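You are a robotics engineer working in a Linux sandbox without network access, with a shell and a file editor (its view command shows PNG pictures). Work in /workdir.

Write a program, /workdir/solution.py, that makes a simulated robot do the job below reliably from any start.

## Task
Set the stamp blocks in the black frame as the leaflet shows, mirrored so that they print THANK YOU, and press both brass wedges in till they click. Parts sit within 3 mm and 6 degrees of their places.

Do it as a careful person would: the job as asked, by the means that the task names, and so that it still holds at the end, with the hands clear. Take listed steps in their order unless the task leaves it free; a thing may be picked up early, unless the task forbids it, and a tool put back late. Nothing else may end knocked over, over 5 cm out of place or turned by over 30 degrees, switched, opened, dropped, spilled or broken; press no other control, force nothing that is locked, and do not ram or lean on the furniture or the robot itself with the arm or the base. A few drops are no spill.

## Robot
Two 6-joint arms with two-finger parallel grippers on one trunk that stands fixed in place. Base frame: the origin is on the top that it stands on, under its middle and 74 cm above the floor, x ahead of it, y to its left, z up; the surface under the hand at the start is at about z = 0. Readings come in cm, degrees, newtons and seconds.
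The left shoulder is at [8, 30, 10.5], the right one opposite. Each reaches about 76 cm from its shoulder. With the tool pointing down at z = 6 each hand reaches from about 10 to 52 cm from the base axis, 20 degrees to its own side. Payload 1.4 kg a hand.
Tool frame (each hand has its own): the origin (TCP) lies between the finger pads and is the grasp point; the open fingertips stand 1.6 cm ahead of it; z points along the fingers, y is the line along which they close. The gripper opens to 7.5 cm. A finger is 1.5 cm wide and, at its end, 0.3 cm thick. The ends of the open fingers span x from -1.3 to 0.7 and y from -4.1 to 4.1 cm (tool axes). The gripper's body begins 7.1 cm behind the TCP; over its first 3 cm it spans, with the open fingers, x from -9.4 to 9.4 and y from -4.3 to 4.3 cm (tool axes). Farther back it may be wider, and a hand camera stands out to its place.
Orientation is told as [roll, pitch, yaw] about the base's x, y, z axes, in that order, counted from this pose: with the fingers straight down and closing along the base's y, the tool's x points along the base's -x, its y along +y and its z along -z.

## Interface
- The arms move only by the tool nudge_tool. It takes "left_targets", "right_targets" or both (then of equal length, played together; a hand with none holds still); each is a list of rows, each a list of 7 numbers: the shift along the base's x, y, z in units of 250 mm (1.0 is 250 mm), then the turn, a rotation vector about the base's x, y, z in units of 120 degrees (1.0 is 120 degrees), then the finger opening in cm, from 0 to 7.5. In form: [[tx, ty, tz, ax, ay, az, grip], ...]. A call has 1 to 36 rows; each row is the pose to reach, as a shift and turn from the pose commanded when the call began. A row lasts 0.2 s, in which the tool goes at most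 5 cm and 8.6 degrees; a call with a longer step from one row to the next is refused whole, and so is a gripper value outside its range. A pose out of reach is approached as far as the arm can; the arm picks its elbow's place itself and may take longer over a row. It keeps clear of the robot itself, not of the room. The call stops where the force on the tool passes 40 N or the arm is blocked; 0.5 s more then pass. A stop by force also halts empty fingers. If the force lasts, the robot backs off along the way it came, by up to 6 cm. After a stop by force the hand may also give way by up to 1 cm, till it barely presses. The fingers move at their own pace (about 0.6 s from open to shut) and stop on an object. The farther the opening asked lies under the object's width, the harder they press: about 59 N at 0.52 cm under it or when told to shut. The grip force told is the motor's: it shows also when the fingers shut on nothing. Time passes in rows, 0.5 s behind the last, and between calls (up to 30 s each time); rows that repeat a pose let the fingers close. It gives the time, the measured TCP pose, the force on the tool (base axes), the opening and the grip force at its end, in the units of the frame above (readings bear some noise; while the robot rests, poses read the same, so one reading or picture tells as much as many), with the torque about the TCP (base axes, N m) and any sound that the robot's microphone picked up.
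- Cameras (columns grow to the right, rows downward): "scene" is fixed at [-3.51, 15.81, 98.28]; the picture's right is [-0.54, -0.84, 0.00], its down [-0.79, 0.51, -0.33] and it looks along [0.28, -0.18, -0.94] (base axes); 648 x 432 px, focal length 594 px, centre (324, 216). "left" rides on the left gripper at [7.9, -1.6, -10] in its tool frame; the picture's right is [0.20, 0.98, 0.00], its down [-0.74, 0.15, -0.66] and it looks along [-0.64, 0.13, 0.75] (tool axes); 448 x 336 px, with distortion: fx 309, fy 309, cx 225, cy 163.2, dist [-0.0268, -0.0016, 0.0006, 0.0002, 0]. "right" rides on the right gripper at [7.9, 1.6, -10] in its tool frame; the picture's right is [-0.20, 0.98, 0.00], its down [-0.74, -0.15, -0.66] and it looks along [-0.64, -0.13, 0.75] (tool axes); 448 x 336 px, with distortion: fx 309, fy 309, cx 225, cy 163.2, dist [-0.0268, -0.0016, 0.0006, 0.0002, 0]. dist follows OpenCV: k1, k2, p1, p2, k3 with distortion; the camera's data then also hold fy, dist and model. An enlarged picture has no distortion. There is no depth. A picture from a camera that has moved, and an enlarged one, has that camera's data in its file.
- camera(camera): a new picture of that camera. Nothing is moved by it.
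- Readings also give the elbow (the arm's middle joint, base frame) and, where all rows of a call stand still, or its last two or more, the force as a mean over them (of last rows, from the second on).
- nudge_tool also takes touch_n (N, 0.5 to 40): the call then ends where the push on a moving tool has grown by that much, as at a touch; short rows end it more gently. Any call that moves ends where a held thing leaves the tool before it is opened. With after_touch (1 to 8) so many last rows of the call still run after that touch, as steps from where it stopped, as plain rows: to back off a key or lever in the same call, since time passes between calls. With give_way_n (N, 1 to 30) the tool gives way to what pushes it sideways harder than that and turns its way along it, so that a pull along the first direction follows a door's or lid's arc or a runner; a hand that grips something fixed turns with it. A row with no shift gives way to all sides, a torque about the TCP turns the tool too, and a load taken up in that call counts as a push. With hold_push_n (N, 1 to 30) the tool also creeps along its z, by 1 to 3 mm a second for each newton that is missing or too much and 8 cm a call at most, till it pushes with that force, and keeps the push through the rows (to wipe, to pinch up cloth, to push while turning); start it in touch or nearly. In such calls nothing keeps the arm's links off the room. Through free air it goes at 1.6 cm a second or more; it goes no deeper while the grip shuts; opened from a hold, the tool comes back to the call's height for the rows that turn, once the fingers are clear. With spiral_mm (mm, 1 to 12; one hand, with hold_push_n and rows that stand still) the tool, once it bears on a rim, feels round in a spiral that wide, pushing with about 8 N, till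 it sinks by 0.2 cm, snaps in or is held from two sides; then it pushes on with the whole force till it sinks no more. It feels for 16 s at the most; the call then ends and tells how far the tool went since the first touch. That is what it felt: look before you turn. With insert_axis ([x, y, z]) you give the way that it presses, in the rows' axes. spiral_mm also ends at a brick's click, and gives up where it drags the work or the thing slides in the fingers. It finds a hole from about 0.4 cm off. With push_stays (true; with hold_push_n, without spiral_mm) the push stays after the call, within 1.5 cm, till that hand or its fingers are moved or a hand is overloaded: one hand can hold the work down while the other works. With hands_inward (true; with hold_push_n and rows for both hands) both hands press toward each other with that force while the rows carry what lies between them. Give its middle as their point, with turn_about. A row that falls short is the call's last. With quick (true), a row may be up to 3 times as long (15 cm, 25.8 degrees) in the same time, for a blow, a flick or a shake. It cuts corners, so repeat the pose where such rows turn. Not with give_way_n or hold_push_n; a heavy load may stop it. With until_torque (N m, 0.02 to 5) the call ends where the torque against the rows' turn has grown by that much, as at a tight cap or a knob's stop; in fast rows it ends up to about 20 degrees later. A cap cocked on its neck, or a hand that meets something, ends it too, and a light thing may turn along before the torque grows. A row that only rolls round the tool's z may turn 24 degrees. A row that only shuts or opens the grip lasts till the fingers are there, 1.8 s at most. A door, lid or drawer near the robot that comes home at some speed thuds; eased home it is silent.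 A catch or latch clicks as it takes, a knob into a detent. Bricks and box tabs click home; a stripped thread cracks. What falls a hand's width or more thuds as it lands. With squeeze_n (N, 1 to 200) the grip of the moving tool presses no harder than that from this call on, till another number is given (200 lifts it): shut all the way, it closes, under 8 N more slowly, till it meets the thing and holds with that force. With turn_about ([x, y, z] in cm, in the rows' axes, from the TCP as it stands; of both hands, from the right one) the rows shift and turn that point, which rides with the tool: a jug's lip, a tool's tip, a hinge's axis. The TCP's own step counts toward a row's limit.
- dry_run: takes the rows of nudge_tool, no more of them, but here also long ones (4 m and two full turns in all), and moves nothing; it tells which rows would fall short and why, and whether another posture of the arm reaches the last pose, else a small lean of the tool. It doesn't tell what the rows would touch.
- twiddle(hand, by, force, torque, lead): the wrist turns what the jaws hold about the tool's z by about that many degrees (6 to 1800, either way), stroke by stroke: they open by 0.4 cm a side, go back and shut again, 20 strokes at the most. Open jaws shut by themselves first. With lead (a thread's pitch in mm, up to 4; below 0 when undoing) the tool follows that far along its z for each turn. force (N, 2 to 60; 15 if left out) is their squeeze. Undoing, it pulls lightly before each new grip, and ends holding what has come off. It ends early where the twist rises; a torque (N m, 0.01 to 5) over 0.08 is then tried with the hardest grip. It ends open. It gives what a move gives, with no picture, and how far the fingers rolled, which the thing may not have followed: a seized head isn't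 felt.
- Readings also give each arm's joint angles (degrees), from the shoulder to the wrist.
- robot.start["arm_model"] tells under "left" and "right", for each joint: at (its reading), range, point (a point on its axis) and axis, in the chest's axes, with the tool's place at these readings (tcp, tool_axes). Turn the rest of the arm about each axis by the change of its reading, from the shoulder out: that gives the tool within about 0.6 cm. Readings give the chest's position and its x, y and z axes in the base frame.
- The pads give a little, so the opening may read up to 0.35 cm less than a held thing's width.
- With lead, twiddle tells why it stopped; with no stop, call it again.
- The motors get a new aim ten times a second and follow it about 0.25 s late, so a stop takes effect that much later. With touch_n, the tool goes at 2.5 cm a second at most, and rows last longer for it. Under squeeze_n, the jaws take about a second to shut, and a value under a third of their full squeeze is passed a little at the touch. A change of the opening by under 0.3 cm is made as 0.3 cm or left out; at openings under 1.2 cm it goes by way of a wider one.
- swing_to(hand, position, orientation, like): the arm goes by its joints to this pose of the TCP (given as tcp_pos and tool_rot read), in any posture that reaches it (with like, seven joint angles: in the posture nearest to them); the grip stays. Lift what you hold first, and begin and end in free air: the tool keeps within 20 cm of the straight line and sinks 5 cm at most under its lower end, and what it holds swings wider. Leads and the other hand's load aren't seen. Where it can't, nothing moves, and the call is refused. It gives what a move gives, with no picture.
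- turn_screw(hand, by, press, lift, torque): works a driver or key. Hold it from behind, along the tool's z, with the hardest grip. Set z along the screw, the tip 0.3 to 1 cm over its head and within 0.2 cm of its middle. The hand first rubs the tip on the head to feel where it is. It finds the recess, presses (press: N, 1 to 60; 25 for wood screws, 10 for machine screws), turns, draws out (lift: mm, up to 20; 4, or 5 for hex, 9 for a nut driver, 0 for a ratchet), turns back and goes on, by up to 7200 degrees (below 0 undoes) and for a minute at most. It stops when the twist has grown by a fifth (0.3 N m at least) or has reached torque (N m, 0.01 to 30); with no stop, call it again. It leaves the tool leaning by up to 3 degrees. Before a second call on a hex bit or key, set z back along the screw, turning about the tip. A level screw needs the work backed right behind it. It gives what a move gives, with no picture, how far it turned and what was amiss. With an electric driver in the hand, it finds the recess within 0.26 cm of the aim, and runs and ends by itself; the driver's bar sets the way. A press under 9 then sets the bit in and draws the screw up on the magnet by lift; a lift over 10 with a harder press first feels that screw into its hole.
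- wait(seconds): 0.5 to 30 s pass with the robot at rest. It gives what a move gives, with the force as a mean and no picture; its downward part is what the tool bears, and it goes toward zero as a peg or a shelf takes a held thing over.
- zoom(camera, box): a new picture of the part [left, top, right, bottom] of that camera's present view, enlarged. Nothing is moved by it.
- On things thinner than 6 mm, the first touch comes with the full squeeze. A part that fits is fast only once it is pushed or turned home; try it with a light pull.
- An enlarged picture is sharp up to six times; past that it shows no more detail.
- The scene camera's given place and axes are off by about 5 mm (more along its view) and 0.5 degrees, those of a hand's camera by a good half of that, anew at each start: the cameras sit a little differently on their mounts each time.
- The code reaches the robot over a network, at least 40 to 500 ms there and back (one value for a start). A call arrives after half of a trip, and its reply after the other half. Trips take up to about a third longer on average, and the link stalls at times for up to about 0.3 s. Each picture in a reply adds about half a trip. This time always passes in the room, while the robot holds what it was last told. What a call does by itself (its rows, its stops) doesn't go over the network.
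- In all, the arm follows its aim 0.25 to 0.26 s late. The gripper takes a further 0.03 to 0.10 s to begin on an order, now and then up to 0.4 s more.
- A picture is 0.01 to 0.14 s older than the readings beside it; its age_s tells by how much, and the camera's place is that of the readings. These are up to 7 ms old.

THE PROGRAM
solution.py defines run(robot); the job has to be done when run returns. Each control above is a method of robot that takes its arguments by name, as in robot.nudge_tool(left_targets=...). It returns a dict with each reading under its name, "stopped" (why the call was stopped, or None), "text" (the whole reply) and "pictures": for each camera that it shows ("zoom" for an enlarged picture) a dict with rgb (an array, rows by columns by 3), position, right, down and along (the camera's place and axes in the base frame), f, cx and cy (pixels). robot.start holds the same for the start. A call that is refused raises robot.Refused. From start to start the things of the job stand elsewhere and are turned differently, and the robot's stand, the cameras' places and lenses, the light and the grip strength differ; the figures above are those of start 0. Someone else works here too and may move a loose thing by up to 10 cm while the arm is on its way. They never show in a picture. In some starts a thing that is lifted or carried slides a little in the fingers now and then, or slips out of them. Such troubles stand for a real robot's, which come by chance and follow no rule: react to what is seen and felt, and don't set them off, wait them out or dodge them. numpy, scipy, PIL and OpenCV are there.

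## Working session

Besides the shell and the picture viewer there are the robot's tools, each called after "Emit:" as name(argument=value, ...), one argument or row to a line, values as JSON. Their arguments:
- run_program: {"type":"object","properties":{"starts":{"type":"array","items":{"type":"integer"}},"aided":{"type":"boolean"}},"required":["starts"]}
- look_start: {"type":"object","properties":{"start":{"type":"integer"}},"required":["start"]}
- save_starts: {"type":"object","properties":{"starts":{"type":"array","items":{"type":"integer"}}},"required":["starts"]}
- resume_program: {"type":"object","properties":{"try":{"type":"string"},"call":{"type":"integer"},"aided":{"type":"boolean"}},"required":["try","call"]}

Start 0 reads:
time_s: 0.0
left_tcp_pos: [39.85, 29.62, 11.21]
left_tool_rot: [-0.4, 0.8, 0.0]
left_contact_force: [0.6, 0.8, 0.7]
left_moment: [0.02, -0.07, 0.0]
left_opening: 7.5
left_gripper_force: 0.0
left_joint angles: [0.4, 25.5, 0.0, 76.3, 79.0, 89.6, 0.4]
left_elbow: [19.42, 29.91, 34.3]
right_tcp_pos: [39.89, -29.66, 11.91]
right_tool_rot: [0.3, 1.7, 0.0]
right_contact_force: [0.6, 0.7, -1.0]
right_moment: [-0.03, -0.01, 0.02]
right_opening: 7.5
right_gripper_force: 0.0
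right_joint angles: [0.4, 26.6, 0.0, 73.3, 81.7, 89.6, 0.3]
right_elbow: [19.81, -29.9, 34.1]
chest position: [0.0, -0.0, 10.49]
chest axes: [[1.0, 0.0, 0.0], [0.0, 1.0, 0.0], [0.0, 0.0, 1.0]]
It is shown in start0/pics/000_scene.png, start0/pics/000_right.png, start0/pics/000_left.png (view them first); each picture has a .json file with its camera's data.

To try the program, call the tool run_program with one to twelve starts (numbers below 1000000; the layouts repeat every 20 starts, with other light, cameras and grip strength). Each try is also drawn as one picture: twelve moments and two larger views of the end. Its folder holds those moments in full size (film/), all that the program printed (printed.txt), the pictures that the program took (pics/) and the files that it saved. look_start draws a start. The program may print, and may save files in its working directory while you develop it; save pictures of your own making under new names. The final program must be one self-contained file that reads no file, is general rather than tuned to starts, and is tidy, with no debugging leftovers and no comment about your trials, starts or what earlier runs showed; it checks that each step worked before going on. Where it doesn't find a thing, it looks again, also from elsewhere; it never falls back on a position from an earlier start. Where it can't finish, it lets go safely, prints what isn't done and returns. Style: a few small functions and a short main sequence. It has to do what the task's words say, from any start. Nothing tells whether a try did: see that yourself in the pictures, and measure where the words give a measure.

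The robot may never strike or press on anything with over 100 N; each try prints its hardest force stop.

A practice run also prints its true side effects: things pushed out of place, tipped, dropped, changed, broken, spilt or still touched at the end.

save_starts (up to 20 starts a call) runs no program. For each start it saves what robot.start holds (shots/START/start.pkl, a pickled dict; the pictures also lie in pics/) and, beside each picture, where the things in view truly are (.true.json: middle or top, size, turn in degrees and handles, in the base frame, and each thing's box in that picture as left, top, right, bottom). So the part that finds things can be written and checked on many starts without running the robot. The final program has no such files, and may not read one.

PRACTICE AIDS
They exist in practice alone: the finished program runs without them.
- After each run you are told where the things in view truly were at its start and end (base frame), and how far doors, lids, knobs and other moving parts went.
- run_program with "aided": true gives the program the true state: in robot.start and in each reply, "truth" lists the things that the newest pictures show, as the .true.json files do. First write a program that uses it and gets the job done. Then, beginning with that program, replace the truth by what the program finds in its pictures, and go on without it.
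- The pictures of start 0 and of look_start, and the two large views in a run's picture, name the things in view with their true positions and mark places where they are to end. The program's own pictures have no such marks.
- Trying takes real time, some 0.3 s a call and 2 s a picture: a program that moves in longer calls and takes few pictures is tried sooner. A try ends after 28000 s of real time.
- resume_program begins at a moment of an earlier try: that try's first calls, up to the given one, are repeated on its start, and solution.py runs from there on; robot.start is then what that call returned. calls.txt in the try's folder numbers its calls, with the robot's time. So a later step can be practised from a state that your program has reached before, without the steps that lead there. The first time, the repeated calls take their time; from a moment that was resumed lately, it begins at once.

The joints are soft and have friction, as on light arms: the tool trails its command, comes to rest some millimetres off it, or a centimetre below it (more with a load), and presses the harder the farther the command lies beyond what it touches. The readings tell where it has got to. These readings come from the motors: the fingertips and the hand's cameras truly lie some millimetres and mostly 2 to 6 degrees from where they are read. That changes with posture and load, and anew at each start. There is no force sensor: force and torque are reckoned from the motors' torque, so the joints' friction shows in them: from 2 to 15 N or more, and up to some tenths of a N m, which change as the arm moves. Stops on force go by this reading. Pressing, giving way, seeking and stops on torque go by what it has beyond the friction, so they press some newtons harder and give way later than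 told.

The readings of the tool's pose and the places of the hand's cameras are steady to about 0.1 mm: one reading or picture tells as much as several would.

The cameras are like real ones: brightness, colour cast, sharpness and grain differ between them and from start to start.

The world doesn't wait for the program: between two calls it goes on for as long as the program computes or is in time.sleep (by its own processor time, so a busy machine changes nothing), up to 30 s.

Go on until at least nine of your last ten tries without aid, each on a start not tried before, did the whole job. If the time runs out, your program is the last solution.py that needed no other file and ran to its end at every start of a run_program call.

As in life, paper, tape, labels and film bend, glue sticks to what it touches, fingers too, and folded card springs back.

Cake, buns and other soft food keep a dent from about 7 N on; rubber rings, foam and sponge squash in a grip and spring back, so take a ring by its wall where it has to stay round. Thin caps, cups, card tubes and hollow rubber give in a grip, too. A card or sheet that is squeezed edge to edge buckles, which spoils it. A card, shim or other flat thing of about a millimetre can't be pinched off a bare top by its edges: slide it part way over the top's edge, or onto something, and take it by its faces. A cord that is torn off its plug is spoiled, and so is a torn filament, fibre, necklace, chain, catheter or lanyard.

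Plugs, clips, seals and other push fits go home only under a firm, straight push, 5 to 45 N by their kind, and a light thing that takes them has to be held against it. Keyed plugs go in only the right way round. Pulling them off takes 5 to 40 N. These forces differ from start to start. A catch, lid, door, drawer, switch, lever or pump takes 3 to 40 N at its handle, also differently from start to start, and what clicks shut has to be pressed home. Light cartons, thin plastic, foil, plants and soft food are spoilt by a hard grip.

```bash
cd /workdir; ls -laR . | head -50; cat start0/pics/*.json; nproc; python3 -c "import cv2, scipy, numpy; print(cv2.__version__, scipy.__version__, numpy.__version__)"
```

```text
.:
total 16
drwxr-xr-x  4 agent agent 4096 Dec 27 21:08 .
drwxr-xr-x 22 root  root  4096 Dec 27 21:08 ..
drwxr-xr-x  2 agent agent 4096 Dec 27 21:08 pics
drwxr-xr-x  3 agent agent 4096 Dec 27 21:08 start0

./pics:
total 8
drwxr-xr-x 2 agent agent 4096 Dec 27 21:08 .
drwxr-xr-x 4 agent agent 4096 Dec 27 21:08 ..

./start0:
total 12
drwxr-xr-x 3 agent agent 4096 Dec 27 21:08 .
drwxr-xr-x 4 agent agent 4096 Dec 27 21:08 ..
drwxr-xr-x 2 agent agent 4096 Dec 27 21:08 pics

./start0/pics:
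total 892
drwxr-xr-x 2 agent agent   4096 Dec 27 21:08 .
drwxr-xr-x 3 agent agent   4096 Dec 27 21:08 ..
-rw-r--r-- 1 agent agent    275 Jan  1  1970 000_left.json
-rw-r--r-- 1 agent agent 187483 Jan  1  1970 000_left.png
-rw-r--r-- 1 agent agent    277 Jan  1  1970 000_right.json
-rw-r--r-- 1 agent agent 212749 Jan  1  1970 000_right.png
-rw-r--r-- 1 agent agent    196 Jan  1  1970 000_scene.json
-rw-r--r-- 1 agent agent 487849 Jan  1  1970 000_scene.png
{"position": [32.02, 27.96, 21.37], "right": [-0.2029, 0.9792, -0.0047], "down": [0.7482, 0.1582, 0.6444], "along": [0.6317, 0.1272, -0.7647], "f": 309.0, "cx": 225.0, "cy": 163.2, "fy": 309.0, "dist": [-0.0268, -0.0016, 0.0006, 0.0002, 0], "model": "radial", "age_s": 0.045}{"position": [32.31, -28.19, 22.11], "right": [0.2028, 0.9792, -0.0007], "down": [0.7577, -0.1564, 0.6337], "along": [0.6203, -0.1291, -0.7737], "f": 309.0, "cx": 225.0, "cy": 163.2, "fy": 309.0, "dist": [-0.0268, -0.0016, 0.0006, 0.0002, 0], "model": "radial", "age_s": 0.045}{"position": [-3.51, 15.81, 98.28], "right": [-0.5394, -0.8421, 0.0], "down": [-0.7939, 0.5085, -0.3335], "along": [0.2808, -0.1799, -0.9428], "f": 593.5, "cx": 324.0, "cy": 216.0, "age_s": 0.045}2
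4.12.0 1.16.1 2.3.5
```

View /workdir/start0/pics/000_scene.png

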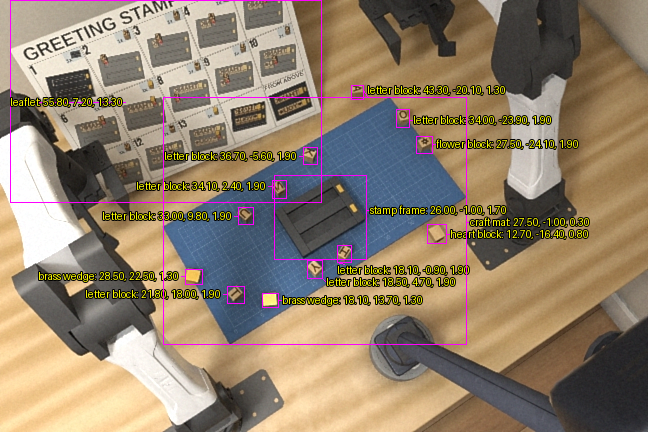

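View /workdir/start0/pics/000_right.png

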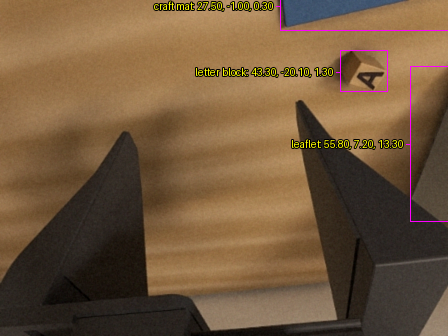

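View /workdir/start0/pics/000_left.png

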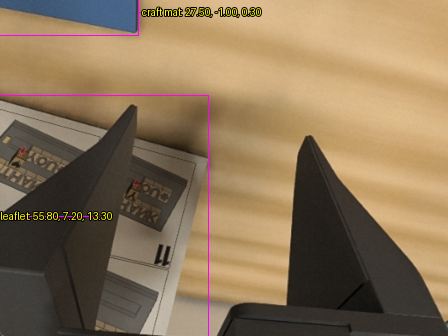

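Emit:
save_starts(
  starts=[0,1,2,3,4,5,6,7,8,9,10,11,12,13,14,15,16,17,18,19],
)

```text
shots/0: start.pkl, pics/000_scene.true.json, pics/000_right.true.json, pics/000_left.true.json
shots/1: start.pkl, pics/000_scene.true.json, pics/000_right.true.json, pics/000_left.true.json
shots/2: start.pkl, pics/000_scene.true.json, pics/000_right.true.json, pics/000_left.true.json
shots/3: start.pkl, pics/000_scene.true.json, pics/000_right.true.json, pics/000_left.true.json
shots/4: start.pkl, pics/000_scene.true.json, pics/000_right.true.json, pics/000_left.true.json
shots/5: start.pkl, pics/000_scene.true.json, pics/000_right.true.json, pics/000_left.true.json
shots/6: start.pkl, pics/000_scene.true.json, pics/000_right.true.json, pics/000_left.true.json
shots/7: start.pkl, pics/000_scene.true.json, pics/000_right.true.json, pics/000_left.true.json
shots/8: start.pkl, pics/000_scene.true.json, pics/000_right.true.json, pics/000_left.true.json
shots/9: start.pkl, pics/000_scene.true.json, pics/000_right.true.json, pics/000_left.true.json
shots/10: start.pkl, pics/000_scene.true.json, pics/000_right.true.json, pics/000_left.true.json
shots/11: start.pkl, pics/000_scene.true.json, pics/000_right.true.json, pics/000_left.true.json
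shots/12: start.pkl, pics/000_scene.true.json, pics/000_right.true.json, pics/000_left.true.json
shots/13: start.pkl, pics/000_scene.true.json, pics/000_right.true.json, pics/000_left.true.json
shots/14: start.pkl, pics/000_scene.true.json, pics/000_right.true.json, pics/000_left.true.json
shots/15: start.pkl, pics/000_scene.true.json, pics/000_right.true.json, pics/000_left.true.json
shots/16: start.pkl, pics/000_scene.true.json, pics/000_right.true.json, pics/000_left.true.json
shots/17: start.pkl, pics/000_scene.true.json, pics/000_right.true.json, pics/000_left.true.json
shots/18: start.pkl, pics/000_scene.true.json, pics/000_right.true.json, pics/000_left.true.json
shots/19: start.pkl, pics/000_scene.true.json, pics/000_right.true.json, pics/000_left.true.json
```

Emit:
look_start(
  start=1,
)

```text
time_s: 0.0
left_tcp_pos: [39.89, 29.66, 11.34]
left_tool_rot: [-0.4, 0.8, 0.1]
left_contact_force: [-0.3, -1.1, -0.3]
left_moment: [0.0, -0.02, -0.02]
left_opening: 7.5
left_gripper_force: 0.1
left_joint angles: [0.3, 25.6, 0.0, 75.9, 79.3, 89.6, 0.4]
left_elbow: [19.41, 29.9, 34.3]
right_tcp_pos: [39.64, -29.63, 12.08]
right_tool_rot: [0.3, 2.2, 0.0]
right_contact_force: [-0.4, 0.0, -0.9]
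right_moment: [0.03, 0.0, 0.0]
right_opening: 7.5
right_gripper_force: 0.0
right_joint angles: [0.4, 26.6, 0.0, 73.1, 82.6, 89.6, 0.4]
right_elbow: [19.82, -29.9, 34.08]
chest position: [-0.01, -0.02, 10.49]
chest axes: [[1.0, 0.0, 0.0], [0.0, 1.0, 0.0], [0.0, 0.0, 1.0]]
pictures: runs/002_start1/pics/000_scene.png, runs/002_start1/pics/000_right.png, runs/002_start1/pics/000_left.png
```

```bash
cd /workdir; ls shots/0 shots/0/pics; cat shots/0/pics/000_scene.true.json; echo; python3 -c "
import pickle
s=pickle.load(open('shots/0/start.pkl','rb'))
for k,v in s.items():
    if k=='pictures':
        for c,p in v.items(): print(c,{a:(b if a!='rgb' else b.shape) for a,b in p.items()})
    else: print(k,repr(v))
"
```

```text
shots/0:
pics
start.pkl

shots/0/pics:
000_left.json
000_left.png
000_left.true.json
000_right.json
000_right.png
000_right.true.json
000_scene.json
000_scene.png
000_scene.true.json
{"time_s": 0.0, "things": [{"name": "letter block", "centre": [36.7, -5.6, 1.9], "size": [1.6, 2.0, 2.6], "yaw": -54.0, "tilt": 0, "foot_top_z": [0.6, 3.2], "box": [303, 147, 317, 164]}, {"name": "letter block", "centre": [34.1, 2.4, 1.9], "size": [1.6, 2.0, 2.6], "yaw": -87.0, "tilt": 0, "foot_top_z": [0.6, 3.2], "box": [272, 180, 286, 198]}, {"name": "letter block", "centre": [43.3, -20.1, 1.3], "size": [1.6, 2.0, 2.6], "yaw": 151.0, "tilt": 0, "foot_top_z": [0.0, 2.6], "box": [351, 85, 363, 99]}, {"name": "letter block", "centre": [18.1, -0.9, 1.9], "size": [1.6, 2.0, 2.6], "yaw": 25.0, "tilt": 0, "foot_top_z": [0.6, 3.2], "box": [337, 245, 351, 262]}, {"name": "letter block", "centre": [21.8, 18.0, 1.9], "size": [1.6, 2.0, 2.6], "yaw": -170.0, "tilt": 0, "foot_top_z": [0.6, 3.2], "box": [227, 286, 244, 303]}, {"name": "flower block", "centre": [27.5, -24.1, 1.9], "size":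 [1.6, 2.0, 2.6], "yaw": 175.0, "tilt": 0, "foot_top_z": [0.6, 3.2], "box": [416, 136, 432, 153]}, {"name": "letter block", "centre": [33.0, 9.8, 1.9], "size": [1.6, 2.0, 2.6], "yaw": 106.0, "tilt": 0, "foot_top_z": [0.6, 3.2], "box": [238, 207, 253, 224]}, {"name": "letter block", "centre": [34.0, -23.9, 1.9], "size": [1.6, 2.0, 2.6], "yaw": -107.0, "tilt": 0, "foot_top_z": [0.6, 3.2], "box": [396, 109, 409, 127]}, {"name": "letter block", "centre": [18.5, 4.7, 1.9], "size": [1.6, 2.0, 2.6], "yaw": 103.0, "tilt": 0, "foot_top_z": [0.6, 3.2], "box": [307, 260, 322, 278]}, {"name": "heart block", "centre": [12.7, -16.4, 0.8], "size": [1.6, 2.0, 2.6], "yaw": -3.0, "tilt": 90, "foot_top_z": [0.0, 1.6], "box": [427, 224, 446, 243]}, {"name": "brass wedge", "centre": [18.1, 13.7, 1.3], "size": [1.3, 2.0, 2.3], "yaw": 66.0, "tilt": 90, "foot_top_z": [0.6, 1.9], "box": [262, 293, 278, 307]}, {"name": "brass wedge", "centre": [28.5, 22.5, 1.3], "size": [1.3, 2.0, 2.3], "yaw": 24.0, "tilt": 90, "foot_top_z": [0.6, 1.9], "box": [185, 269, 202, 284]}, {"name": "leaflet", "centre": [55.8, 7.2, 13.3], "size": [42.0, 19.3, 26.5], "yaw": -97.0, "tilt": 0, "foot_top_z": [0.0, 26.5], "box": [10, 0, 321, 202]}, {"name": "craft mat", "centre": [27.5, -1.0, 0.3], "size": [48.0, 24.0, 0.6], "yaw": -90.0, "tilt": 0, "foot_top_z": [0.0, 0.6], "box": [163, 97, 466, 344]}, {"name": "stamp frame", "centre": [26.0, -1.0, 1.7], "size": [12.6, 9.6, 2.2], "yaw": -90.0, "tilt": 0, "foot_top_z": [0.6, 2.8], "box": [274, 175, 366, 259]}]}
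stopped None
text 'time_s: 0.0\nleft_tcp_pos: [39.85, 29.62, 11.21]\nleft_tool_rot: [-0.4, 0.8, 0.0]\nleft_contact_force: [0.6, 0.8, 0.7]\nleft_moment: [0.02, -0.07, 0.0]\nleft_opening: 7.5\nleft_gripper_force: 0.0\nleft_joint angles: [0.4, 25.5, 0.0, 76.3, 79.0, 89.6, 0.4]\nleft_elbow: [19.42, 29.91, 34.3]\nright_tcp_pos: [39.89, -29.66, 11.91]\nright_tool_rot: [0.3, 1.7, 0.0]\nright_contact_force: [0.6, 0.7, -1.0]\nright_moment: [-0.03, -0.01, 0.02]\nright_opening: 7.5\nright_gripper_force: 0.0\nright_joint angles: [0.4, 26.6, 0.0, 73.3, 81.7, 89.6, 0.3]\nright_elbow: [19.81, -29.9, 34.1]\nchest position: [0.0, -0.0, 10.49]\nchest axes: [[1.0, 0.0, 0.0], [0.0, 1.0, 0.0], [0.0, 0.0, 1.0]]'
time_s 0.0
left_tcp_pos [39.85, 29.62, 11.21]
left_tool_rot [-0.4, 0.8, 0.0]
left_contact_force [0.6, 0.8, 0.7]
left_moment [0.02, -0.07, 0.0]
left_opening 7.5
left_gripper_force 0.0
left_joint angles [0.4, 25.5, 0.0, 76.3, 79.0, 89.6, 0.4]
left_elbow [19.42, 29.91, 34.3]
right_tcp_pos [39.89, -29.66, 11.91]
right_tool_rot [0.3, 1.7, 0.0]
right_contact_force [0.6, 0.7, -1.0]
right_moment [-0.03, -0.01, 0.02]
right_opening 7.5
right_gripper_force 0.0
right_joint angles [0.4, 26.6, 0.0, 73.3, 81.7, 89.6, 0.3]
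right_elbow [19.81, -29.9, 34.1]
chest position [0.0, -0.0, 10.49]
chest axes [[1.0, 0.0, 0.0], [0.0, 1.0, 0.0], [0.0, 0.0, 1.0]]
scene {'position': array([-3.51, 15.81, 98.28]), 'right': array([-0.5394, -0.8421,  0.    ]), 'down': array([-0.7939,  0.5085, -0.3335]), 'along': array([ 0.2808, -0.1799, -0.9428]), 'f': 593.5, 'cx': 324.0, 'cy': 216.0, 'age_s': 0.045, 'rgb': (432, 648, 3)}
right {'position': array([ 32.31, -28.19,  22.11]), 'right': array([ 2.028e-01,  9.792e-01, -7.000e-04]), 'down': array([ 0.7577, -0.1564,  0.6337]), 'along': array([ 0.6203, -0.1291, -0.7737]), 'f': 309.0, 'cx': 225.0, 'cy': 163.2, 'fy': 309.0, 'dist': array([-0.0268, -0.0016,  0.0006,  0.0002,  0.    ]), 'model': 'radial', 'age_s': 0.045, 'rgb': (336, 448, 3)}
left {'position': array([32.02, 27.96, 21.37]), 'right': array([-0.2029,  0.9792, -0.0047]), 'down': array([0.7482, 0.1582, 0.6444]), 'along': array([ 0.6317,  0.1272, -0.7647]), 'f': 309.0, 'cx': 225.0, 'cy': 163.2, 'fy': 309.0, 'dist': array([-0.0268, -0.0016,  0.0006,  0.0002,  0.    ]), 'model': 'radial', 'age_s': 0.045, 'rgb': (336, 448, 3)}
arm_model {'left': {'at': [0.38, 25.5, 0.0, 76.35, 78.98, 89.57, 0.41], 'range': [[-148.0, 173.0], [-88.0, 118.0], [0.0, 0.0], [2.0, 175.0], [-88.0, 88.0], [2.0, 178.0], [-118.0, 118.0]], 'point': [[6.0, 30.0, -4.09], [8.0, 29.98, 0.0], [8.0, 29.98, 0.0], [19.36, 29.91, 23.83], [44.57, 29.74, 24.67], [48.42, 29.72, 17.22], [44.42, 29.72, 13.75]], 'axis': [[0.0, 0.0, -1.0], [0.0066, 1.0, 0.0], [0.0, 0.0, 0.0], [0.0066, 1.0, 0.0], [0.0066, 1.0, 0.0], [0.9999, -0.0066, -0.0145], [0.0145, 0.0073, 0.9999]], 'slides': [False, False, False, False, False, False, False], 'tcp': [39.83, 29.62, 0.71], 'tool_axes': [[-0.9999, -0.0004, 0.0145], [-0.0005, 1.0, -0.0073], [-0.0145, -0.0073, -0.9999]]}, 'right':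 {'at': [0.37, 26.61, 0.0, 73.3, 81.75, 89.65, 0.32], 'range': [[-148.0, 173.0], [-88.0, 118.0], [0.0, 0.0], [2.0, 175.0], [-88.0, 88.0], [2.0, 178.0], [-118.0, 118.0]], 'point': [[6.0, -30.0, -4.09], [8.0, -29.98, 0.0], [8.0, -29.98, 0.0], [19.83, -29.91, 23.61], [44.99, -29.75, 25.3], [48.73, -29.73, 17.79], [44.68, -29.73, 14.37]], 'axis': [[0.0, 0.0, 1.0], [-0.0064, 1.0, 0.0], [0.0, 0.0, 0.0], [-0.0064, 1.0, 0.0], [-0.0064, 1.0, 0.0], [-0.9996, -0.0064, 0.029], [-0.0291, 0.006, -0.9996]], 'slides': [False, False, False, False, False, False, False], 'tcp': [39.9, -29.66, 1.41], 'tool_axes': [[-0.9996, -0.0007, 0.0291], [-0.0005, 1.0, 0.006], [-0.0291, 0.006, -0.9996]]}}
```

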